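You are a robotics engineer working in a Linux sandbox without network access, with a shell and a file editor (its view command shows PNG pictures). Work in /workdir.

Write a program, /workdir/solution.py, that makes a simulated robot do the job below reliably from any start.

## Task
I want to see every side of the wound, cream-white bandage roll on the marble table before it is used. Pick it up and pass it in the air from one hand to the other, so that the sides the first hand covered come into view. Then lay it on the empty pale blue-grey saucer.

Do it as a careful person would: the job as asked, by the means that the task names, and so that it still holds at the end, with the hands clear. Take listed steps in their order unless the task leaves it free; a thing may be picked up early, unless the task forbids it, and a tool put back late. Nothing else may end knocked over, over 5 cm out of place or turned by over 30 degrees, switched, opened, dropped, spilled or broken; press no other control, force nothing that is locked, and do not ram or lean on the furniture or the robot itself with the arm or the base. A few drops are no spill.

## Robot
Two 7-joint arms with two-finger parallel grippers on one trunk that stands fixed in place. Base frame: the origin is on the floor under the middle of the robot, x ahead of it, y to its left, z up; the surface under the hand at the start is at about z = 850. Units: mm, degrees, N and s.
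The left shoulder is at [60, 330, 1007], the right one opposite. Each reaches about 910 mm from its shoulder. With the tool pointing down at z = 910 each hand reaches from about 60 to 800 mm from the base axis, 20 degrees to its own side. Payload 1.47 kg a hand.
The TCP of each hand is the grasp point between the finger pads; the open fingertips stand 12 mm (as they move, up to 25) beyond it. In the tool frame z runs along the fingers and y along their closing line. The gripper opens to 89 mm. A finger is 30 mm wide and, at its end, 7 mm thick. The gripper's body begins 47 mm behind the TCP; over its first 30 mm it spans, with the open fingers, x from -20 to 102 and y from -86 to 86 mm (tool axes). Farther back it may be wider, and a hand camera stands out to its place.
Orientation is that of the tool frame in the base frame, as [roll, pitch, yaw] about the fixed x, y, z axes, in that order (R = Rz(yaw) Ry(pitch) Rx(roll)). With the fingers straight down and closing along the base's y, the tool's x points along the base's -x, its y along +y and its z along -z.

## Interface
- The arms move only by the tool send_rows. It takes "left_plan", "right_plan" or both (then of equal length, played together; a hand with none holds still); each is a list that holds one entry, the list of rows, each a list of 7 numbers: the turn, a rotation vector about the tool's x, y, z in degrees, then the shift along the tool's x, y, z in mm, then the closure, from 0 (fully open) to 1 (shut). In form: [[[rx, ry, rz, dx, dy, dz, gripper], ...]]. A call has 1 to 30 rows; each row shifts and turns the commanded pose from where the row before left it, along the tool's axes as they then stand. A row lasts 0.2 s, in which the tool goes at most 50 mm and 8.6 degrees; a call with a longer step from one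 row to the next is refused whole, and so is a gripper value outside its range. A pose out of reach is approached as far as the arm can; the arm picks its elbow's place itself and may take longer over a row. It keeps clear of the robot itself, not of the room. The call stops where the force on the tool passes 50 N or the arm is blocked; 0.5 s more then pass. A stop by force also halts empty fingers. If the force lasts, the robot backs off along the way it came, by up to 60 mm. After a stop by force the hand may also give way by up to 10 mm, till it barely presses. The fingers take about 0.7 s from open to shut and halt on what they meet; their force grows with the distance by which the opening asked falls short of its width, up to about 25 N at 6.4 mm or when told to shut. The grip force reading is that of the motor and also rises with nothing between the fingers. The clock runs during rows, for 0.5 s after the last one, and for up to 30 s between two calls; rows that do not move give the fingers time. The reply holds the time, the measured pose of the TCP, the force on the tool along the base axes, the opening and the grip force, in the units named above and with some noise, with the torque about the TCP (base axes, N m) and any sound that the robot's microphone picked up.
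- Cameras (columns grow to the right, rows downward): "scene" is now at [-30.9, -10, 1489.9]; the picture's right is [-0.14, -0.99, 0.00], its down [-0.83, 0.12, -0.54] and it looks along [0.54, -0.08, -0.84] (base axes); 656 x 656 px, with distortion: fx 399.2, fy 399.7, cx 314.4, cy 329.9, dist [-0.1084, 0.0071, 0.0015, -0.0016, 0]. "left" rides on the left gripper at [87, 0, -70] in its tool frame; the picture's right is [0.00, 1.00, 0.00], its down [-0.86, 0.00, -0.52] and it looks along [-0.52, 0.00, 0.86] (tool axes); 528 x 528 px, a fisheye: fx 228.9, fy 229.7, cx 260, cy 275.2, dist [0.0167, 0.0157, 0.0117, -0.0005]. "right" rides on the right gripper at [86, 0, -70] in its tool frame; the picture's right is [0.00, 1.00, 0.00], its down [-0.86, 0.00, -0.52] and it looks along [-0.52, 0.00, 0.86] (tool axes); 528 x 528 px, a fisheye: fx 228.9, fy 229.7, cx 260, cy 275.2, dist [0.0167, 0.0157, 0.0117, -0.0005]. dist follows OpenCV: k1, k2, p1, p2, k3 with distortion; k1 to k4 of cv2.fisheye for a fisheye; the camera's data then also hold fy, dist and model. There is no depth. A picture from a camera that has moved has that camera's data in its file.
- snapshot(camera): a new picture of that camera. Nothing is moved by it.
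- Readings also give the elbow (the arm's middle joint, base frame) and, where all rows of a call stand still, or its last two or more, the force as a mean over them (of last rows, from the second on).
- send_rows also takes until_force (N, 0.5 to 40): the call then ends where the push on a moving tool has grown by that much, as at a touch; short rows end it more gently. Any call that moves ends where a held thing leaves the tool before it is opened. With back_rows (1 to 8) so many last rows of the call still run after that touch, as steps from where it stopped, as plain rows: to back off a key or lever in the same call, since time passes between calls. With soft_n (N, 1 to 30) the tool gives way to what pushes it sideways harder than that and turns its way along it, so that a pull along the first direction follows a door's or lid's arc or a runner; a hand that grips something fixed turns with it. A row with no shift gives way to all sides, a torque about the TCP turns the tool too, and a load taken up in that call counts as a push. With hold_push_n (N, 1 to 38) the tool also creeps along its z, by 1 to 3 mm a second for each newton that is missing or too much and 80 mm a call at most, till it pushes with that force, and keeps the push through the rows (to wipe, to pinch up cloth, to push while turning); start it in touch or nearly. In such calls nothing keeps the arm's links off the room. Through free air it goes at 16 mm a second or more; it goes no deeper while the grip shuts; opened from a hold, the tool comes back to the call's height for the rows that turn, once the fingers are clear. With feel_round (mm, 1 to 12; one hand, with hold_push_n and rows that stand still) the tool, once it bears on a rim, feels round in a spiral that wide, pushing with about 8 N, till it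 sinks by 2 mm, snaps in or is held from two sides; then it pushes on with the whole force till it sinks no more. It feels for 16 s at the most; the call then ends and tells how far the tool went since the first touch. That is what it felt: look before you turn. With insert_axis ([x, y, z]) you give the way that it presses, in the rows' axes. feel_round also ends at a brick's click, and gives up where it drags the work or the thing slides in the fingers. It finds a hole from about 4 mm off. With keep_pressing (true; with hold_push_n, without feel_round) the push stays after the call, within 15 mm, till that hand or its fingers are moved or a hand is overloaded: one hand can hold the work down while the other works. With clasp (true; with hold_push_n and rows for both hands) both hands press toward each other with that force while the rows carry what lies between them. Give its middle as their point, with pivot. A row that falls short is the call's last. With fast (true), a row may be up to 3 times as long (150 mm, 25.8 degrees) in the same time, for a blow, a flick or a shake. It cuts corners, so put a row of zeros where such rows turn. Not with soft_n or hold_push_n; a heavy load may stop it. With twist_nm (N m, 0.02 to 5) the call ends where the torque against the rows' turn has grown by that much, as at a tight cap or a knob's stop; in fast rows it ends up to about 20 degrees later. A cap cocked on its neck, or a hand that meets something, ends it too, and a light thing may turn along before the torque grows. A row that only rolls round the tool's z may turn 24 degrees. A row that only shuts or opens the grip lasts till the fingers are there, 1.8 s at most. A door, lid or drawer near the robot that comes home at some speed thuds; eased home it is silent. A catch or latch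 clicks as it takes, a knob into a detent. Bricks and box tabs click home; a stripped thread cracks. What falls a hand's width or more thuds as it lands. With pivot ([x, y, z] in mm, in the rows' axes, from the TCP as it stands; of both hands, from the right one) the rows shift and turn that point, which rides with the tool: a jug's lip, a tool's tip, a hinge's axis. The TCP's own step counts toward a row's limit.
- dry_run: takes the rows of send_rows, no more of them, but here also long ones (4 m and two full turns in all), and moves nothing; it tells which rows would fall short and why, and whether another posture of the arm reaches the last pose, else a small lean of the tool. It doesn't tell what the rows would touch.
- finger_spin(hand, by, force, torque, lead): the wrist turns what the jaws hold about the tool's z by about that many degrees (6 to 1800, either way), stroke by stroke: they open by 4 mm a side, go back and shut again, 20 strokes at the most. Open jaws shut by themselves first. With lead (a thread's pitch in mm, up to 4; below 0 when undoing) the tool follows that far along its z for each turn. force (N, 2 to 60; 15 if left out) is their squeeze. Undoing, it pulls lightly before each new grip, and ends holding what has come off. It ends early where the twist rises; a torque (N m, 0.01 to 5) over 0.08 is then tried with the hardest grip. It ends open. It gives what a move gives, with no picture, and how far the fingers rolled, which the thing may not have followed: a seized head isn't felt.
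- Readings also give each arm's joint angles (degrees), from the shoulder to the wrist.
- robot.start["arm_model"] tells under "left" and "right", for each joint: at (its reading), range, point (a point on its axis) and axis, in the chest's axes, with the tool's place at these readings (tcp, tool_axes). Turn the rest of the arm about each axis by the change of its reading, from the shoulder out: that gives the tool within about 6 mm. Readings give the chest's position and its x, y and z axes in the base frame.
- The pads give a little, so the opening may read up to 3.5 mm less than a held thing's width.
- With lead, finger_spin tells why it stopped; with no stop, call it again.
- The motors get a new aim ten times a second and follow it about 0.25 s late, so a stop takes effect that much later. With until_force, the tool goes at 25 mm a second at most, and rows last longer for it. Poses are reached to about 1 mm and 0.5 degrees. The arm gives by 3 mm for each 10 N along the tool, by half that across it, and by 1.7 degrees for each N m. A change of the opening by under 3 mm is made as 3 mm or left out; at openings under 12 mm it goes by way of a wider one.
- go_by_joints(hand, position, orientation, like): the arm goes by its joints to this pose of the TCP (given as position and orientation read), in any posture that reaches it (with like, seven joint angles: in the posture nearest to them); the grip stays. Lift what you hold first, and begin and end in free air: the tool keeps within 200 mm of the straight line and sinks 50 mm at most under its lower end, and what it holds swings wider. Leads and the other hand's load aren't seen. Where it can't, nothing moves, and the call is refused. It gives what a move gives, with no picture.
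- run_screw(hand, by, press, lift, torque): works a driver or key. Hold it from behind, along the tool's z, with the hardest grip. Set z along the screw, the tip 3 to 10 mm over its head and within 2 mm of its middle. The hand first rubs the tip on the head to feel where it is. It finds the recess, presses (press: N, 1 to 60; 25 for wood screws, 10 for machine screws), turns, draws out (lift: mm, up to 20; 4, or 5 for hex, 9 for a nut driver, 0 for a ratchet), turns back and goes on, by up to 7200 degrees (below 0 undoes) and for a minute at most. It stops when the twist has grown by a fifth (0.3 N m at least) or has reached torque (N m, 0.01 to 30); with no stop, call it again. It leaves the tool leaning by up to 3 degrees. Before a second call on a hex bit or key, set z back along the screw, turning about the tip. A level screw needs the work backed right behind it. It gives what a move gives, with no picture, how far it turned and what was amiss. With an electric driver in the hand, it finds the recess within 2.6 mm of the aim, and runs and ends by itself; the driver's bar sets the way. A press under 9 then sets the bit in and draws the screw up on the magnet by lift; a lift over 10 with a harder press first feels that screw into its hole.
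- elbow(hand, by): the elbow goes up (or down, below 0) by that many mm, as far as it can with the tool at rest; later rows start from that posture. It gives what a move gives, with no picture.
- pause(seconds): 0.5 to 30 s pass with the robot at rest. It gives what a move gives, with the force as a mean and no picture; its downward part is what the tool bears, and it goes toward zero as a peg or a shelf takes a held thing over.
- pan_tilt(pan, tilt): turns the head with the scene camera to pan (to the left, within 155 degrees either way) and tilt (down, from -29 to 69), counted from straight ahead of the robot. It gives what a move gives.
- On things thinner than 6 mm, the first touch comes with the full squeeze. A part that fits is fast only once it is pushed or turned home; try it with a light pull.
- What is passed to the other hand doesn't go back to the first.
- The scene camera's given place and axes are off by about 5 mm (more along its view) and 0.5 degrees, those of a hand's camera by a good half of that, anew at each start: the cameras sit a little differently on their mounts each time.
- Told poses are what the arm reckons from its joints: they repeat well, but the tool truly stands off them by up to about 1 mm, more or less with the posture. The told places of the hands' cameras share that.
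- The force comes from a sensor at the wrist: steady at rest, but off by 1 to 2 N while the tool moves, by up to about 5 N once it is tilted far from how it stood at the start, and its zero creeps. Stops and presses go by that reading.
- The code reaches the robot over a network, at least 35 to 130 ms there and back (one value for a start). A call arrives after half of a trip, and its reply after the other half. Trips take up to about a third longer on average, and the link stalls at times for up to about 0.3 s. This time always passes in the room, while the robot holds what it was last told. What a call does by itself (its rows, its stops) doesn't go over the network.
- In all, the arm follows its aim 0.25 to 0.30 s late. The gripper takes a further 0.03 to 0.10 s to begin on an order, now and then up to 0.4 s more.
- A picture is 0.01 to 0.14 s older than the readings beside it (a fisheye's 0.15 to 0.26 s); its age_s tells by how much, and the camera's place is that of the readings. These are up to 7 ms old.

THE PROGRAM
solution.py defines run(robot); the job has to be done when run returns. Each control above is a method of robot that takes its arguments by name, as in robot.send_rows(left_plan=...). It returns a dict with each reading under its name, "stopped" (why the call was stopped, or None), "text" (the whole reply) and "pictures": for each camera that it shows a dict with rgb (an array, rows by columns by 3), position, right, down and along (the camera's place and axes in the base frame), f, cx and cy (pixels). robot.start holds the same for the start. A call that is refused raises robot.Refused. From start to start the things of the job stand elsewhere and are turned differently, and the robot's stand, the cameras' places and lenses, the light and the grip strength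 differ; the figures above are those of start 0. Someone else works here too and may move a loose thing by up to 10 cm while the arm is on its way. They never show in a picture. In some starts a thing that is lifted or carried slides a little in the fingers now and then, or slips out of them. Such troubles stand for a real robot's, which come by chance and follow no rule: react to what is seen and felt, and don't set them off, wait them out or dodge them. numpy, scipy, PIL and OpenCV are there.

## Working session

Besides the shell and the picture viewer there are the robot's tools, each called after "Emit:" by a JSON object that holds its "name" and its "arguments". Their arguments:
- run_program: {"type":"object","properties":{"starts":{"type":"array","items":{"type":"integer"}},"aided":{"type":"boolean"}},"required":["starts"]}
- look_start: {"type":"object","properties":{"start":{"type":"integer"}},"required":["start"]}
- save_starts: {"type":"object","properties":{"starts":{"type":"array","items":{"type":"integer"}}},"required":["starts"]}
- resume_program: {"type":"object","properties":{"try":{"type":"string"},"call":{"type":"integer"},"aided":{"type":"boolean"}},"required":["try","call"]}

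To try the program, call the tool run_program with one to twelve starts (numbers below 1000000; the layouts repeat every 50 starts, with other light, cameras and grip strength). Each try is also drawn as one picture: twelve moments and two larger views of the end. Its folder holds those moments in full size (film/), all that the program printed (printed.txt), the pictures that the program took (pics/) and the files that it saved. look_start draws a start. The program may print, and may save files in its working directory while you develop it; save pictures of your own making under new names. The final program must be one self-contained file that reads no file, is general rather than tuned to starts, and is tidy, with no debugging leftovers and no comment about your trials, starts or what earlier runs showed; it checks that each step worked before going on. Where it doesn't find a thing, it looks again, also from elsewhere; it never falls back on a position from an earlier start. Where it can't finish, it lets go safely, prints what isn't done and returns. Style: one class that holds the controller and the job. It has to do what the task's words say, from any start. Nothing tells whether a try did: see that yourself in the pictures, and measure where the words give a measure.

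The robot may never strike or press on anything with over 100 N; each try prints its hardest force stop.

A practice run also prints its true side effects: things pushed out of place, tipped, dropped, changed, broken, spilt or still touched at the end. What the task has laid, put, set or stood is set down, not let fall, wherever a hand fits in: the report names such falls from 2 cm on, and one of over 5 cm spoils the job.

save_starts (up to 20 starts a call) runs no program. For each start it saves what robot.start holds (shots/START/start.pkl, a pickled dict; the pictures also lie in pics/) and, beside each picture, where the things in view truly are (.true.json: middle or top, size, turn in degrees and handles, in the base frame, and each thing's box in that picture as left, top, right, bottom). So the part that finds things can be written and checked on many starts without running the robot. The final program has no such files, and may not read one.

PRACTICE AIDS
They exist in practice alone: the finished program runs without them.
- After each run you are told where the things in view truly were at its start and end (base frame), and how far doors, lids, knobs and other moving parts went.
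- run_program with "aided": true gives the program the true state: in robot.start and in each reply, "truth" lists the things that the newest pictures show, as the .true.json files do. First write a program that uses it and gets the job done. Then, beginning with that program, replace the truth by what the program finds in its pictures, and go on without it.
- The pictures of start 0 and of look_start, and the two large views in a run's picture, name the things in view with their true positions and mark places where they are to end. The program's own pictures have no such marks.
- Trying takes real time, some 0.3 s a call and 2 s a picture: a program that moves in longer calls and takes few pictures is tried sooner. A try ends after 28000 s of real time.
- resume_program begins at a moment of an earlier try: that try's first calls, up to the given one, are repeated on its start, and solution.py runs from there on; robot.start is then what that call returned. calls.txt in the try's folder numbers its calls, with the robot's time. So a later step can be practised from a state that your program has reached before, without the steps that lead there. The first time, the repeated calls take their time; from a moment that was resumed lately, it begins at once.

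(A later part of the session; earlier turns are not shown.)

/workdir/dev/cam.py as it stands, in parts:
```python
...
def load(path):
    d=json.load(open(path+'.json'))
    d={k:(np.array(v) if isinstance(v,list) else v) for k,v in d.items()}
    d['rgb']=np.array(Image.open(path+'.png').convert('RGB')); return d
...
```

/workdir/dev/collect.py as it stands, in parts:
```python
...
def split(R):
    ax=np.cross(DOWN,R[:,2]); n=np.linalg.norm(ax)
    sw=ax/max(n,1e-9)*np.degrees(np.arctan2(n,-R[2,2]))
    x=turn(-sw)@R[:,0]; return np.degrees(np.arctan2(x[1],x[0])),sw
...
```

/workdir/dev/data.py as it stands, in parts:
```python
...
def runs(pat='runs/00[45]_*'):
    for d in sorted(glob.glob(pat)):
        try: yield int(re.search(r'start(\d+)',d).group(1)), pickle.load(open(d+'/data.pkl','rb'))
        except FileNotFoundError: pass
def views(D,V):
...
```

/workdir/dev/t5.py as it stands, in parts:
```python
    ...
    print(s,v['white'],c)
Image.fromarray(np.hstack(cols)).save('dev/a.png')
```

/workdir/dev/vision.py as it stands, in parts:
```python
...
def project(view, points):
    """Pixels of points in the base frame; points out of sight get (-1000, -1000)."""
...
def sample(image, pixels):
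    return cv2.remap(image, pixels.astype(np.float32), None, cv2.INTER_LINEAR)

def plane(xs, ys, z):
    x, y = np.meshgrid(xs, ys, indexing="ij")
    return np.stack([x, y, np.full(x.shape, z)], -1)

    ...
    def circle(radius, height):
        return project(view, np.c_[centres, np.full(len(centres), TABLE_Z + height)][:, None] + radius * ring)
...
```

```bash
cd /workdir; ls; ls dev runs shots | head -100; cat dev/collect.py
```

```text
dev
pics
runs
shots
solution.py
start0
dev:
a.png
cam.py
clear.py
collect.py
data.py
explore1.py
feat.py
kin.py
m0.png
m12.png
m18.png
m6.png
rolls.png
summ.py
t1.py
t2.py
t3.py
t4.py
t5.py
t6.py
vision.py

runs:
002_start0
003_start11
003_start15
003_start17
003_start5
004_start1
004_start11
004_start13
004_start2
004_start4
004_start7
005_start50
005_start53
005_start55
005_start56
005_start58
005_start59
005_start60
005_start62
005_start65
005_start66
005_start67
005_start69

shots:
0
1
10
11
12
13
14
15
16
17
18
19
2
3
4
5
6
7
8
9
import numpy as np, pickle
from scipy.spatial.transform import Rotation as Rot
SIDE={'left':1.0,'right':-1.0}; OTHER={'left':'right','right':'left'}
DOWN=np.array([0,0,-1.0])
def turn(v): return Rot.from_rotvec(v,degrees=True).as_matrix()
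def upright(yaw):
    a=np.radians(yaw); x=np.array([np.cos(a),np.sin(a),0]); return np.c_[x,np.cross(DOWN,x),DOWN]
def split(R):
    ax=np.cross(DOWN,R[:,2]); n=np.linalg.norm(ax)
    sw=ax/max(n,1e-9)*np.degrees(np.arctan2(n,-R[2,2]))
    x=turn(-sw)@R[:,0]; return np.degrees(np.arctan2(x[1],x[0])),sw
class Job:
    def __init__(s,robot):
        s.robot=robot; s.state=dict(robot.start); s.closure={'left':0.,'right':0.}; s.data=[]; s.T={}; s.log=open('log.txt','w'); s.take(robot.start)
        s.rng=np.random.default_rng(int(robot.start['pictures']['scene']['rgb'].sum()))
    def take(s,r):
        s.state.update(r)
        for t in r.get('truth',[]): s.T[t['name']]=t
        return r
    def pose(s,h): return np.array(s.state[h+'_position']),Rot.from_euler('xyz',s.state[h+'_orientation'],degrees=True).as_matrix()
    def winding(s,h,p,yaw):
        sd=SIDE[h]; f=np.degrees(np.arctan2(400-sd*p[1],-p[0]))%360
        return f,(sd*yaw-f)%360
    def move(s,h,p,R,step=45,**kw):
        p0,R0=s.pose(h); p=np.array(p,float)
        y0,s0=split(R0); y1,s1=split(R)
        f0,u0=s.winding(h,p0,y0); f1,u1=s.winding(h,p,y1)
        u0+=360*round((180+s.state[h+'_joint angles'][6]-u0)/360)
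        y0,y1=SIDE[h]*(f0+u0),SIDE[h]*(f1+u1)
        n=int(np.ceil(max(np.linalg.norm(p-p0)/step,(abs(y1-y0)+np.linalg.norm(s1-s0))/8,1)))
        rows=[];pa,Ra=p0,R0
        for k in np.arange(1,n+1)/n:
            pb=p0+k*(p-p0); Rb=turn(s0+k*(s1-s0))@upright(y0+k*(y1-y0))
            rows.append([*Rot.from_matrix(Ra.T@Rb).as_rotvec(degrees=True).tolist(),*(Ra.T@(pb-pa)).tolist(),s.closure[h]]); pa,Ra=pb,Rb
        for i in range(0,n,30):
            r=s.take(s.robot.send_rows(**{h+'_plan':[rows[i:i+30]]},**kw))
            if r['stopped']: break
        p1,R1=s.pose(h); s.note('move',h,np.round(p1-p,1),round(np.degrees(Rot.from_matrix(R1.T@R).magnitude()),1),r['stopped'])
        if np.linalg.norm(p1-p)>4 and not kw: print('short',h,p.round(),p1,r['stopped'])
        return r
    def note(s,tag,h,*a):
        p,R=s.pose(h); t=s.T['bandage roll']
        print(s.state['t'],tag,h,p,*a,'F',s.state[h+'_force'],'w',s.state[h+'_grip_width'],s.state[h+'_grasp_force'],'q',s.state[h+'_joint angles'],'roll',t['centre'],t.get('yaw'),t.get('tilt'),'in hand',np.round(R.T@(np.array(t['centre'])-p),1),'saucer',s.T.get('salad saucer',{}).get('centre'),file=s.log,flush=True)
    def grip(s,h,w,**kw):
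        s.closure[h]=float(np.clip(1-w/88.7,0,1))
        r=s.take(s.robot.send_rows(**{h+'_plan':[[[0,0,0,0,0,0,s.closure[h]]]*2]},**kw)); s.note('grip',h,r['stopped'])
    def look(s,c,tag,**kw):
        r=s.take(s.robot.snapshot(camera=c))
        v=dict(r['pictures'][c]); v.update(tag=tag,cam=c,truth={t['name']:t for t in r['truth']},known=dict(s.T),**kw)
        if c!='scene': v.update(pose=s.pose(c),width=s.state[c+'_grip_width'])
        s.data.append(v)
    def roll(s):
        t=s.T['bandage roll']; return np.array(t['centre']),t['yaw']
    def meet(s,h,kind,lean=20):
        sd=SIDE[h]; return turn([-sd*(90-lean),0,0])@upright(-90*sd if kind=='ends' else 0)
    def run(s):
        rng=s.rng
        for h in sorted(SIDE,key=lambda h:-SIDE[h]*s.pose(h)[0][1]):
            sd=SIDE[h]
            s.take(s.robot.go_by_joints(hand=h,position=[330,260*sd,1120],orientation=Rot.from_matrix(upright(-90*sd)).as_euler('xyz',degrees=True).tolist(),like=[45,-40,-19,124,-12,95,-60]))
        s.take(s.robot.pan_tilt(pan=0,tilt=60))
        for c in('scene','left','right'): s.look(c,'home')
        g,r='left','right'
        c,yaw=s.roll()
        kind='ends' if rng.random()<.55 else 'side'
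        if abs(c[0]-417)+abs(c[1]-85)<3: kind='side'
        elif c[0]>405: kind='ends'
        other='side' if kind=='ends' else 'ends'
        if c[1]<100: s.move(r,[330,c[1]-360,1120],upright(90))
        s.move(g,c+[0,0,150],upright(-90)); s.look(g,'above')
        c,yaw=s.roll()
        y=min([yaw+(90 if kind=='ends' else 0)+k for k in(0,180)],key=lambda y:abs(s.winding(g,c,y)[1]-110))
        R=upright(y)
        if kind=='side': s.grip(g,66)
        s.move(g,c+[0,0,130],R); s.move(g,c+[0,0,70],R); s.look(g,'pre')
        c2,yaw2=s.roll()
        if np.linalg.norm(c2-c)>3:
            print('moved late',c,c2); c,yaw=c2,yaw2
            R=upright(min([yaw+(90 if kind=='ends' else 0)+k for k in(0,180)],key=lambda y:abs(s.winding(g,c,y)[1]-110)))
            s.move(g,c+[0,0,70],R); s.look(g,'pre')
        pitch=0 if kind=='ends' else rng.uniform(-12,12)
        R=R@turn([0,pitch,0])
        s.move(g,c+[0,0,(3 if kind=='ends' else 9)+rng.uniform(0,5)]+R[:,0]*rng.uniform(-6,6),R,until_force=6)
        s.grip(g,0); s.look(g,'gripped',kind=kind,pitch=pitch)
        s.move(g,np.r_[c[:2],1000],R)
        H=np.array([330,0,1030.])
        Rg=s.meet(g,kind); Rr=s.meet(r,other)
        s.move(g,H,Rg)
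        s.look(g,'meet',kind=kind,pitch=pitch)
        if s.state[g+'_grip_width']<30: print('lost by giver'); return s.lost()
        c,_=s.roll()
        Rr=Rg@turn([0,-pitch,0])@Rg.T@Rr
        s.move(r,c-Rr[:,2]*170,Rr)
        s.move(r,c-Rr[:,2]*75,Rr); s.look(r,'facing',kind=other); s.look(g,'meet2',kind=kind,pitch=pitch)
        c,_=s.roll()
        s.move(r,c-Rr[:,2]*((3 if other=='ends' else 8)+rng.uniform(-2,4))+Rr[:,0]*rng.uniform(-4,4),Rr,until_force=6)
        s.grip(r,0,soft_n=3); s.note('',g)
        s.grip(g,89); s.note('',r)
        s.move(g,H-Rg[:,2]*170,Rg)
        s.look(r,'received',kind=other,pitch=0)
        p,R=s.pose(r)
        s.move(r,p,R@turn([0,0,30*SIDE[g]]) if 0 else turn([70,0,0])@upright(-30 if other=='side' else 60)); s.look('scene','show')
        s.move(r,p,turn([70,0,0])@upright(80 if other=='side' else 130)); s.look('scene','show')
        sa=np.array(s.T['salad saucer']['centre'])
        s.move(g,[330,max(260,sa[1]+360),1120],upright(-90))
        R=upright(90)
        s.move(r,np.r_[sa[:2],1020],R); s.look(r,'over',kind=other,pitch=0)
        if s.state[r+'_grip_width']<30: print('lost by receiver'); return s.lost()
        sa=np.array(s.T['salad saucer']['centre'])
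        s.move(r,np.r_[sa[:2],940],R); s.look(r,'low',kind=other,pitch=0)
        sa=np.array(s.T['salad saucer']['centre']); off=s.pose(r)[0]-s.roll()[0]
        s.move(r,np.r_[sa[:2],900]+off,R)
        s.move(r,np.r_[sa[:2],874]+off,R,step=2.5,until_force=2.5)
        s.grip(r,89 if other=='ends' else 62)
        s.move(r,np.r_[sa[:2],1000],R); s.look(r,'laid')
        s.move(r,[330,-260,1120],R); s.look('scene','end')
        print(kind,'end',s.T['bandage roll']['centre'],s.T['salad saucer']['centre'])
    def lost(s):
        for h in SIDE:
            s.grip(h,89); s.move(h,[330,260*SIDE[h],1120],upright(-90*SIDE[h]))
        for c in('scene','left','right'): s.look(c,'home')
def run(robot):
    j=Job(robot)
    try: j.run()
    finally: pickle.dump(j.data,open('data.pkl','wb'))
```

```bash
cd /workdir; cat dev/vision.py; cat dev/data.py; cat dev/t4.py; cat dev/clear.py
```

```text
import cv2
import numpy as np
from scipy.spatial.transform import Rotation

TABLE_Z = 850.0
ROLL_RADIUS, ROLL_LENGTH = 23.0, 75.0
SAUCER_RADIUS, SAUCER_HEIGHT = 62.0, 20.0
BEVEL = [1.0, 0.4, 0.6]
UP = np.array([0.0, 0.0, 1.0])

def unit(v):
    return v / np.maximum(np.linalg.norm(v, axis=-1, keepdims=True), 1e-9)

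def blur(image, sigma):
    return cv2.GaussianBlur(image, (0, 0), sigma)

def ramp(x, zero, one):
    return np.clip((x - zero) / (one - zero), 0.0, 1.0)

def project(view, points):
    """Pixels of points in the base frame; points out of sight get (-1000, -1000)."""
    axes = np.array([view["right"], view["down"], view["along"]])
    x, y, z = np.moveaxis((points - view["position"]) @ axes.T, -1, 0)
    k = view["dist"]
    r = np.hypot(x, y) + 1e-9
    angle = np.arctan2(r, z)
    if view["model"] == "fisheye":
        scale = angle * np.polyval([k[3], k[2], k[1], k[0], 1.0], angle ** 2) / r
        u, v = x * scale, y * scale
    else:
        x, y = x / np.maximum(z, 1.0), y / np.maximum(z, 1.0)
        r2 = x * x + y * y
        scale = np.polyval([k[4], k[1], k[0], 1.0], r2)
        u = x * scale + 2 * k[2] * x * y + k[3] * (r2 + 2 * x * x)
        v = y * scale + k[2] * (r2 + 2 * y * y) + 2 * k[3] * x * y
    pixels = np.stack([view["f"] * u + view["cx"], view["fy"] * v + view["cy"]], -1)
    return np.where(angle[..., None] < (1.3 if view["model"] == "fisheye" else 1.0), pixels, -1000.0)

def sample(image, pixels):
    return cv2.remap(image, pixels.astype(np.float32), None, cv2.INTER_LINEAR)

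def plane(xs, ys, z):
    x, y = np.meshgrid(xs, ys, indexing="ij")
    return np.stack([x, y, np.full(x.shape, z)], -1)

def analyse(picture, white=None):
    view = dict(picture)
    rgb = blur(picture["rgb"].astype(np.float32), 0.6)
    seen = np.ones(rgb.shape[:2], np.float32)
    if view["model"] == "fisheye":
        seen = cv2.circle(0 * seen, (round(view["cx"]), round(view["cy"])), int(0.49 * len(rgb)), 1.0, -1)
    pixels = project(view, plane(np.arange(240, 460, 8.0), np.arange(-500, 500, 8.0), TABLE_Z))
    table = sample(rgb, pixels)[sample(seen, pixels) > 0.99] + 1.0
    if len(table) < 50:
        table = rgb[seen > 0] + 1.0
    if white is None:
        white = np.median(table / table.mean(1, keepdims=True), axis=0)
    log = np.log(rgb / white + 8.0).astype(np.float32)
    light = log.mean(2) - float(np.log(np.median(table) + 8.0))
    yellow, red = blur(log[..., 1] - log[..., 2], 1.0), blur(log[..., 0] - log[..., 1], 1.0)
    plain = seen * ramp(np.abs(yellow - 0.05), 0.2, 0.12) * ramp(np.abs(red - 0.02), 0.13, 0.08)
    view.update(
        white=white, seen=seen, light=light, plain=plain, yellow=yellow, red=red,
        gauze=plain * ramp(blur(yellow - 1.2 * red, 1.2), 0.005, 0.035) * ramp(light, -1.7, -1.3),
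        grain=np.abs(blur(light, 0.7) - blur(light, 2.5)),
        blue=seen * ramp(-yellow, 0.12, 0.22) * ramp(-red, 0.05, 0.12) * ramp(light, -1.6, -1.2) * ramp(rgb[..., 0], 235, 215),
        pale=plain * ramp(light, -0.7, -0.3))
    return view

def roll_outline(eye, centres, axes):
    """Points round the silhouette of the roll for many poses at once, as seen from eye."""
    centres, axes = centres[:, None], axes[:, None]
    along = ((eye - centres) * axes).sum(-1, keepdims=True)
    across = eye - centres - along * axes
    distance = np.maximum(np.linalg.norm(across, axis=-1, keepdims=True), ROLL_RADIUS + 0.1)
    near = unit(across)
    side = np.cross(axes, near)
    limb = np.arccos(ROLL_RADIUS / distance)
    t = np.linspace(-1, 1, 33)[1::2][None, :, None]
    parts = []
    for sign in (1, -1):
        face_shows = sign * along > ROLL_LENGTH / 2
        arc = np.where(face_shows, np.pi - sign * t * (np.pi - limb), sign * t * limb)
        for angle, offset, radius in ((arc, sign, ROLL_RADIUS - BEVEL[0]), (sign * limb, -sign * t, ROLL_RADIUS - BEVEL[1])):
            parts.append(centres + axes * offset * (ROLL_LENGTH / 2 - BEVEL[2]) + radius * (np.cos(angle) * near + np.sin(angle) * side))
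    return np.stack(parts, 1)

def outline_normals(pixels):
    tangent = np.gradient(pixels, axis=2)
    normal = unit(np.stack([tangent[..., 1], -tangent[..., 0]], -1))
    outward = (normal * (pixels - pixels.mean((1, 2), keepdims=True))).sum((1, 2, 3), keepdims=True)
    return normal * np.sign(outward)

def roll_terms(view, centres, axes, reach=1.5):
    pixels = project(view, roll_outline(view["position"], centres, axes))
    count = len(centres)
    normal = outline_normals(pixels).reshape(count, -1, 2)
    length = np.minimum(np.linalg.norm(np.gradient(pixels, axis=2), axis=-1), 30.0).reshape(count, -1)
    pixels = pixels.reshape(count, -1, 2)
    weight = sample(view["seen"], pixels) * length / (np.median(length.sum(1)) + 1e-6)
    def step(name, d):
        return sample(view[name], pixels - d * normal) - sample(view[name], pixels + d * normal)
    jump = np.abs(step("light", reach).reshape(count, -1, 2).mean(2).repeat(2, 1))
    edge = (weight * (jump / (jump + 0.1) - 0.25)).sum(1)
    colour = (weight * (step("gauze", 2 * reach) + step("gauze", 4 * reach))).sum(1) / 2
    middle = pixels.mean(1, keepdims=True)
    inner = np.concatenate([middle + k * (pixels[:, i::3] - middle) for i, k in enumerate((0.35, 0.6, 0.8))], 1)
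    return edge, colour, sample(view["gauze"], inner).mean(1), np.median(sample(view["grain"], inner), axis=1)

def roll_score(view, centres, axes, reach=1.5):
    edge, colour, inside, grain = roll_terms(view, centres, axes, reach)
    return edge + 0.6 * colour + 0.3 * inside

def climb(score, start, spread, rounds=7, count=300):
    """Maximises score by drawing ever tighter clouds of trial values round the best ones."""
    rng = np.random.default_rng(0)
    best = np.array(start, float)[None]
    spread = np.array(spread, float)
    for k in range(rounds):
        trials = np.vstack([best, best[rng.integers(len(best), size=count)] + rng.uniform(-1, 1, (count, len(spread))) * spread * 0.55 ** k])
        values = score(trials, 1.2 + 2.5 * 0.5 ** k)
        order = np.argsort(-values)
        best = trials[order[:6]]
    return best[0], values[order[0]]

def lying(trials, z):
    yaw = np.radians(trials[:, 2])
    return np.c_[trials[:, :2], np.full(len(trials), z)], np.c_[np.cos(yaw), np.sin(yaw), 0 * yaw]

def fit_lying(view, xy, yaw=0.0, spread=(12, 12, 90), z=TABLE_Z + ROLL_RADIUS):
    return climb(lambda t, reach: roll_score(view, *lying(t, z), reach), [xy[0], xy[1], yaw], spread)

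XS, YS = np.arange(100, 760, 2.0), np.arange(-800, 800, 2.0)
def peaks(score, count, radius):
    score = score.copy(); found = []
    for _ in range(count):
        i, j = np.unravel_index(np.argmax(score), score.shape)
        found.append((i, j, score[i, j]))
        cv2.circle(score, (int(j), int(i)), radius, -9.0, -1)
    return found

def roll_candidates(view, count=6):
    pixels = project(view, plane(XS, YS, TABLE_Z + ROLL_RADIUS))
    gauze = sample(view["gauze"] * ramp(blur(view["grain"], 2.0), 0.004, 0.012).astype(np.float32), pixels)
    score = blur(gauze, 6.0) - blur(gauze, 20.0)
    return [(np.array([XS[i], YS[j]]), s) for i, j, s in peaks(score, count, 22)]

def finger_score(view, position, frame, opening, shifts, reach):
    corners = np.array([[[-14.6, 0.4, -20], [-14.6, 0.4, 9]], [[-11.6, 0.4, 12], [11.6, 0.4, 12]],
                        [[14.6, 1.9, 12], [14.6, 6.2, 12]], [[14.6, 7.7, 9], [14.6, 9.1, -20]]])
    finger = np.linspace(corners[:, 0], corners[:, 1], 8, axis=1) + [0, opening / 2, 0]
    points = np.stack([finger, finger * [1, -1, 1]]) - shifts[:, None, None, None]
    pixels = project(view, position + points @ frame.T).reshape(-1, 4, 8, 2)
    normal = outline_normals(pixels).reshape(len(shifts), -1, 2)
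    pixels = pixels.reshape(len(shifts), -1, 2)
    jump = sample(view["light"], pixels + reach * normal) - sample(view["light"], pixels - reach * normal)
    return (jump / (np.abs(jump) + 0.3)).mean(1)

def held(trials, position, frame, grip):
    pitch = np.radians(trials[:, 2])
    axes = np.c_[np.cos(pitch), 0 * pitch, np.sin(pitch)] if grip == "side" else np.tile([0.0, 1.0, 0.0], (len(trials), 1))
    return position + np.c_[trials[:, 0], 0 * pitch, trials[:, 1]] @ frame.T, axes @ frame.T

def saucer_terms(view, centres, reach=1.5):
    angle = np.radians(np.arange(0, 360, 5.0))
    ring = np.c_[np.cos(angle), np.sin(angle), 0 * angle]
    def circle(radius, height):
        return project(view, np.c_[centres, np.full(len(centres), TABLE_Z + height)][:, None] + radius * ring)
    rim = circle(SAUCER_RADIUS, SAUCER_HEIGHT)
    normal = unit(circle(SAUCER_RADIUS + 2, SAUCER_HEIGHT) - rim)
    jump = np.abs(sample(view["light"], rim - reach * normal) - sample(view["light"], rim + reach * normal))
    edge = (sample(view["seen"], rim) * jump / (jump + 0.15)).mean(1)
    well = np.concatenate([circle(r, 0.3 * r) for r in (40, 47, 54)], 1)
    def sectors(name, pixels):
        return np.minimum(sample(view[name], pixels).reshape(len(centres), -1, 12, 6).mean((1, 3)) / 0.15, 1.0)
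    pattern = (sectors("blue", well) * sectors("pale", well)).mean(1)
    spill = sectors("blue", np.concatenate([circle(r, SAUCER_HEIGHT) for r in (67, 72)], 1)).mean(1)
    return edge, pattern, spill

def fit_saucer(view, xy, spread=15):
    def score(t, reach):
        edge, pattern, spill = saucer_terms(view, t, reach)
        return edge + pattern - spill
    return climb(score, xy, (spread, spread), count=120)

def saucer_candidates(view, count=3):
    pixels = project(view, plane(XS, YS, TABLE_Z + 0.7 * SAUCER_HEIGHT))
    blue, pale = (blur(sample(view[name], pixels), 4.0) for name in ("blue", "pale"))
    score = blur(np.minimum(np.minimum(blue, pale), 0.2), 16.0)
    return [(np.array([XS[i], YS[j]]), s) for i, j, s in peaks(score, count, 40)]
import pickle, glob, numpy as np, re
def runs(pat='runs/00[45]_*'):
    for d in sorted(glob.glob(pat)):
        try: yield int(re.search(r'start(\d+)',d).group(1)), pickle.load(open(d+'/data.pkl','rb'))
        except FileNotFoundError: pass
def views(D,V):
    white={}; mount={}
    for v in D:
        c=v['cam']; v=V.analyse(v,white.get(c)); white[c]=v['white']
        if c!='scene':
            p,R=v['pose']
            if c not in mount: mount[c]=V.climb(lambda t,r:V.finger_score(v,p,R,v['width'],t,r),[0,0,0],[9,9,9],rounds=8)[0]
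            v['position']=v['position']+R@mount[c]
        yield v
import sys; sys.path.insert(0,'dev')
from data import *; from vision import *; import vision
from collections import defaultdict
np.set_printoptions(precision=2,suppress=True,linewidth=200)
S=defaultdict(list)
for s,D in runs():
    for v in views(D,vision):
        tag=v['tag']; key=tag+' '+v['cam']
        if tag in('home','over','low','laid','end'):
            c=np.array(v['known']['salad saucer']['centre'])
            vis='salad saucer' in v['truth']
            res=[fit_saucer(v,xy) for xy,_ in saucer_candidates(v)]
            good=[r for r in res if np.linalg.norm(r[0]-c[:2])<25]; bad=[r[1] for r in res if np.linalg.norm(r[0]-c[:2])>=25]
            if good and v['cam']!='left':
                p,sc=max(good,key=lambda r:r[1]); S['saucer '+key].append([*(p-c[:2]),sc,max(bad)]+[x[0] for x in saucer_terms(v,p[None])])
            elif vis and v['cam']!='left': print('missed',s,key)
        if tag in('gripped','meet','meet2','received','over','low'):
            p,R=v['pose']; c=R.T@(np.array(v['truth']['bandage roll']['centre'])-p); k=v['kind']
            t,sc=climb(lambda t,r:roll_score(v,*held(t,p,R,k),r),[0,8,0],[20,18,25*(k=='side')],count=400)
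            e=[t[0]-c[0],t[1]-c[2],t[2]-v['pitch']]
            S['held '+k+' '+tag].append(e+[sc])
            if max(abs(e[0]),abs(e[1]))>3.5 or abs(e[2])>6: print(s,tag,k,np.array(e),sc)
        if tag in('laid','end'):
            t=v['known']['bandage roll']; c=np.array(t['centre'])
            p,sc=fit_lying(v,v['known']['salad saucer']['centre'],spread=(25,25,90),z=884)
            S['roll '+key].append([*(p[:2]-c[:2]),(p[2]-t['yaw']+90)%180-90,sc]+[x[0] for x in roll_terms(v,*lying(p[None],884))])
        if tag in('over','home') and v['cam']!='left':
            p,sc=fit_lying(v,v['known']['salad saucer']['centre'],spread=(25,25,90),z=884)
            S['empty '+key].append([sc]+[x[0] for x in roll_terms(v,*lying(p[None],884))])
        if tag in('home','above','pre') and v['cam']!='right':
            c=np.array(v['known']['bandage roll']['centre'])
            for xy,_ in roll_candidates(v,5):
                p,sc=fit_lying(v,xy); d=np.linalg.norm(p[:2]-c[:2])
                if d<15 or d>50: S[('true ' if d<15 else 'false ')+key].append([sc]+[x[0] for x in roll_terms(v,*lying(p[None],873))[:3]]+[100*roll_terms(v,*lying(p[None],873))[3][0]])
for k in sorted(S):
    a=np.array(S[k]); print(k,len(a),'min',a.min(0),'med',np.median(a,0),'max',a.max(0))
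import numpy as np, json
def hand_pts(w):
    tip=np.interp(w,[45,62,75,89],[23,20,17,12]); P=[]
    for sy in(-1,1):
        for x in(-15,0,15):
            for dz,y in((0,7),(8,13),(20,13),(38,14),(50,22),(65,32),(82,44)): P.append([x,sy*(w/2+y),tip-dz])
    for x in(70,102):
        for y in(-16,16): P.append([x,y,-52])
    return np.array(P)
for s in range(20):
    th={}
    for c in ['scene','left','right']:
        for t in json.load(open(f'shots/{s}/pics/000_{c}.true.json'))['things']: th.setdefault(t['name'],t)
    r=th['bandage roll']; c=np.array(r['centre']); m=np.array(th['brass mortar']['centre'])
    obs=[('mortar',m[:2],56,952),('esp',m[:2]+[-40,200],33,908),('handle',m[:2]+[-40,240],12,900),('alm',m[:2]+[-30,290],39,950)]
    obs+=[('pestle',m[:2]+[-73,-105+k],19,890) for k in range(-80,81,10)]
    obs+=[('saucer',np.array(th['salad saucer']['centre'][:2]),62,870)]
    if 'blue thread reel' in th: obs.append(('reel',np.array(th['blue thread reel']['centre'][:2]),15,890))
    out=[]
    for kind,w,up,off in(('ends',89,3,90),('side',66,8,0)):
        for flip in(0,180):
            a=np.radians(r['yaw']+off+flip); x=np.array([np.cos(a),np.sin(a),0]); z=np.array([0,0,-1]); y=np.cross(z,x)
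            P=c+[0,0,up]+hand_pts(w)@np.array([x,y,z])
            best=min((np.hypot(np.maximum(np.linalg.norm(P[:,:2]-o,axis=1)-rad,-99).clip(0),(P[:,2]-top).clip(0)).min(),n) for n,o,rad,top in obs)
            out.append(f'{kind} cam{(np.degrees(a)+180)%360-180:5.0f}: {best[0]:4.0f} {best[1]:7s}')
    print(f'{s:2d}',' | '.join(out))
```

```bash
cd /workdir; cat > dev/sheet.py <<'EOF'
import sys; sys.path.insert(0,'dev')
from data import *; import cv2
tags=sys.argv[1].split(','); starts=[int(a) for a in sys.argv[2].split(',')]; size=int(sys.argv[3]) if len(sys.argv)>3 else 400
rows=[]
for s,D in runs():
    if s not in starts: continue
    row=[]
    for t in tags:
        t,c,*n=t.split(':')
        v=[v for v in D if v['tag']==t and v['cam']==c][int(n[0]) if n else 0]
        im=cv2.resize(v['rgb'],(size,size),interpolation=cv2.INTER_AREA); cv2.putText(im,f'{s} {t} {c}',(5,15),0,.5,(255,0,0),1); row.append(im)
    rows.append(np.hstack(row))
cv2.imwrite('dev/a.png',np.vstack(rows)[...,::-1])
EOF
python dev/sheet.py home:scene,over:right,low:right,laid:right 7,13,56 450; cat shots/0/pics/000_scene.true.json | python -c "
import json,sys
for t in json.load(sys.stdin)['things']: print({k:v for k,v in t.items() if k!='box'})"
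```

```text
{'name': 'bandage roll', 'centre': [363.0, 142.0, 873.0], 'size': [75.0, 46.0, 46.0], 'yaw': 24.0, 'tilt': 0, 'foot_top_z': [850.0, 896.0]}
{'name': 'salad saucer', 'centre': [364.0, -224.0, 860.0], 'size': [124.0, 124.0, 20.0], 'yaw': 164.0, 'tilt': 0, 'foot_top_z': [850.0, 870.0]}
{'name': 'brass pestle', 'centre': [487.0, -65.0, 869.0], 'size': [38.0, 38.0, 190.0], 'yaw': 0.0, 'tilt': 90, 'foot_top_z': [847.0, 891.0], 'handles': [[487.0, -30.0, 869.0]]}
{'name': 'espresso cup', 'centre': [520.0, 240.0, 879.0], 'size': [86.0, 66.0, 58.0], 'yaw': 90.0, 'tilt': 0, 'foot_top_z': [850.0, 908.0], 'handles': [[520.0, 278.0, 885.0]]}
{'name': 'green olive', 'centre': [564.0, -191.0, 863.0], 'size': [25.0, 19.0, 18.0], 'yaw': 144.0, 'tilt': 0, 'foot_top_z': [854.0, 872.0]}
{'name': 'walnut', 'centre': [541.0, -299.0, 868.0], 'size': [37.0, 31.0, 29.0], 'yaw': 60.0, 'tilt': 0, 'foot_top_z': [854.0, 883.0]}
{'name': 'green olive', 'centre': [572.0, -165.0, 863.0], 'size': [25.0, 19.0, 18.0], 'yaw': 47.0, 'tilt': 0, 'foot_top_z': [854.0, 872.0]}
{'name': 'brass mortar', 'centre': [560.0, 40.0, 901.0], 'size': [112.0, 107.0, 102.0], 'yaw': 90.0, 'tilt': 0, 'foot_top_z': [850.0, 952.0]}
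{'name': 'green olive', 'centre': [584.0, -214.0, 863.0], 'size': [25.0, 19.0, 18.0], 'yaw': -164.0, 'tilt': 0, 'foot_top_z': [854.0, 872.0]}
{'name': 'olive dish', 'centre': [590.0, -185.0, 858.0], 'size': [110.0, 110.0, 17.0], 'yaw': 90.0, 'tilt': 0, 'foot_top_z': [850.0, 867.0]}
{'name': 'green olive', 'centre': [602.0, -194.0, 863.0], 'size': [25.0, 19.0, 18.0], 'yaw': -56.0, 'tilt': 0, 'foot_top_z': [854.0, 872.0]}
{'name': 'almond cup', 'centre': [530.0, 330.0, 900.0], 'size': [78.0, 74.0, 100.0], 'yaw': 90.0, 'tilt': 0, 'foot_top_z': [850.0, 950.0]}
{'name': 'walnut', 'centre': [572.0, -331.0, 868.0], 'size': [37.0, 31.0, 29.0], 'yaw': -129.0, 'tilt': 0, 'foot_top_z': [854.0, 883.0]}
{'name': 'green olive', 'centre': [608.0, -169.0, 863.0], 'size': [25.0, 19.0, 18.0], 'yaw': 4.0, 'tilt': 0, 'foot_top_z': [854.0, 872.0]}
{'name': 'walnut', 'centre': [595.0, -299.0, 868.0], 'size': [37.0, 31.0, 29.0], 'yaw': 165.0, 'tilt': 0, 'foot_top_z': [854.0, 883.0]}
{'name': 'walnut dish', 'centre': [570.0, -330.0, 858.0], 'size': [146.0, 146.0, 17.0], 'yaw': 90.0, 'tilt': 0, 'foot_top_z': [850.0, 867.0]}
```

View /workdir/dev/a.png

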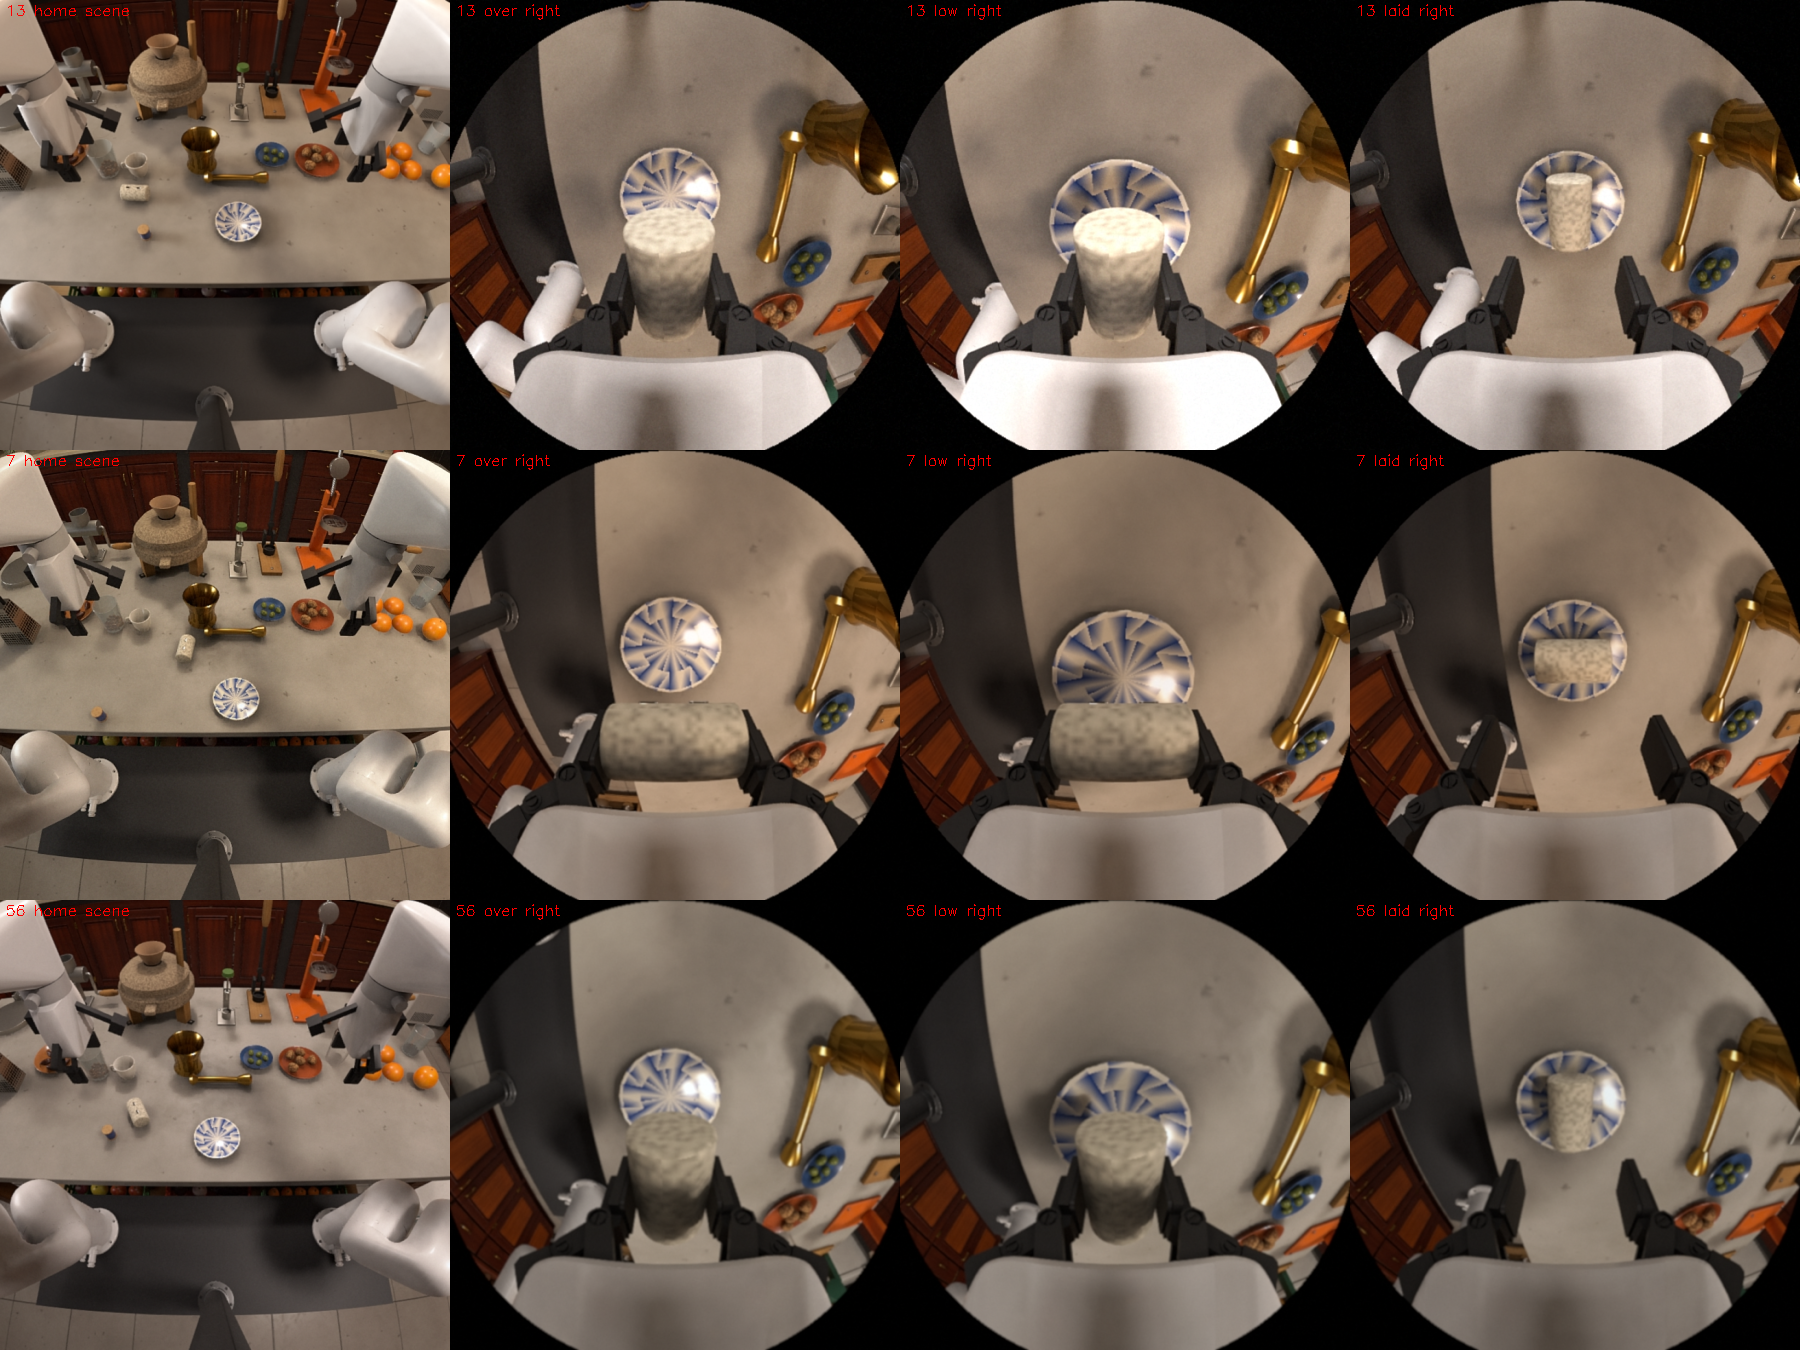

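```bash
cd /workdir; cat > dev/t7.py <<'EOF'
import sys; sys.path.insert(0,'dev')
from data import *; from vision import *; import vision
import pickle
A=[]
for s,D in runs():
    vs=list(views(D,vision))
    A.append((s,vs))
ims=[]
for s,vs in A[:18]:
    row=[]
    for v in vs:
        if v['tag'] in('over',) :
            c=np.array(v['known']['salad saucer']['centre'])
            xs=np.arange(-90,90,.6)
            px=project(v,plane(c[0]-xs,c[1]-xs,870))
            im=sample(v['rgb'],px).copy()
            cv2.circle(im,(150,150),int(62/.6),(255,0,0),1)
            b=sample(v['blue'],px); 
            cv2.putText(im,str(s),(5,15),0,.5,(255,0,0),1)
            ims.append(np.vstack([im,np.dstack([(b*255).astype(np.uint8)]*3)[::2]]))
cv2.imwrite('dev/a.png',np.vstack([np.hstack(ims[i:i+6]) for i in (0,6,12)])[...,::-1])
EOF
python dev/t7.py
```

```text
(no output)
```

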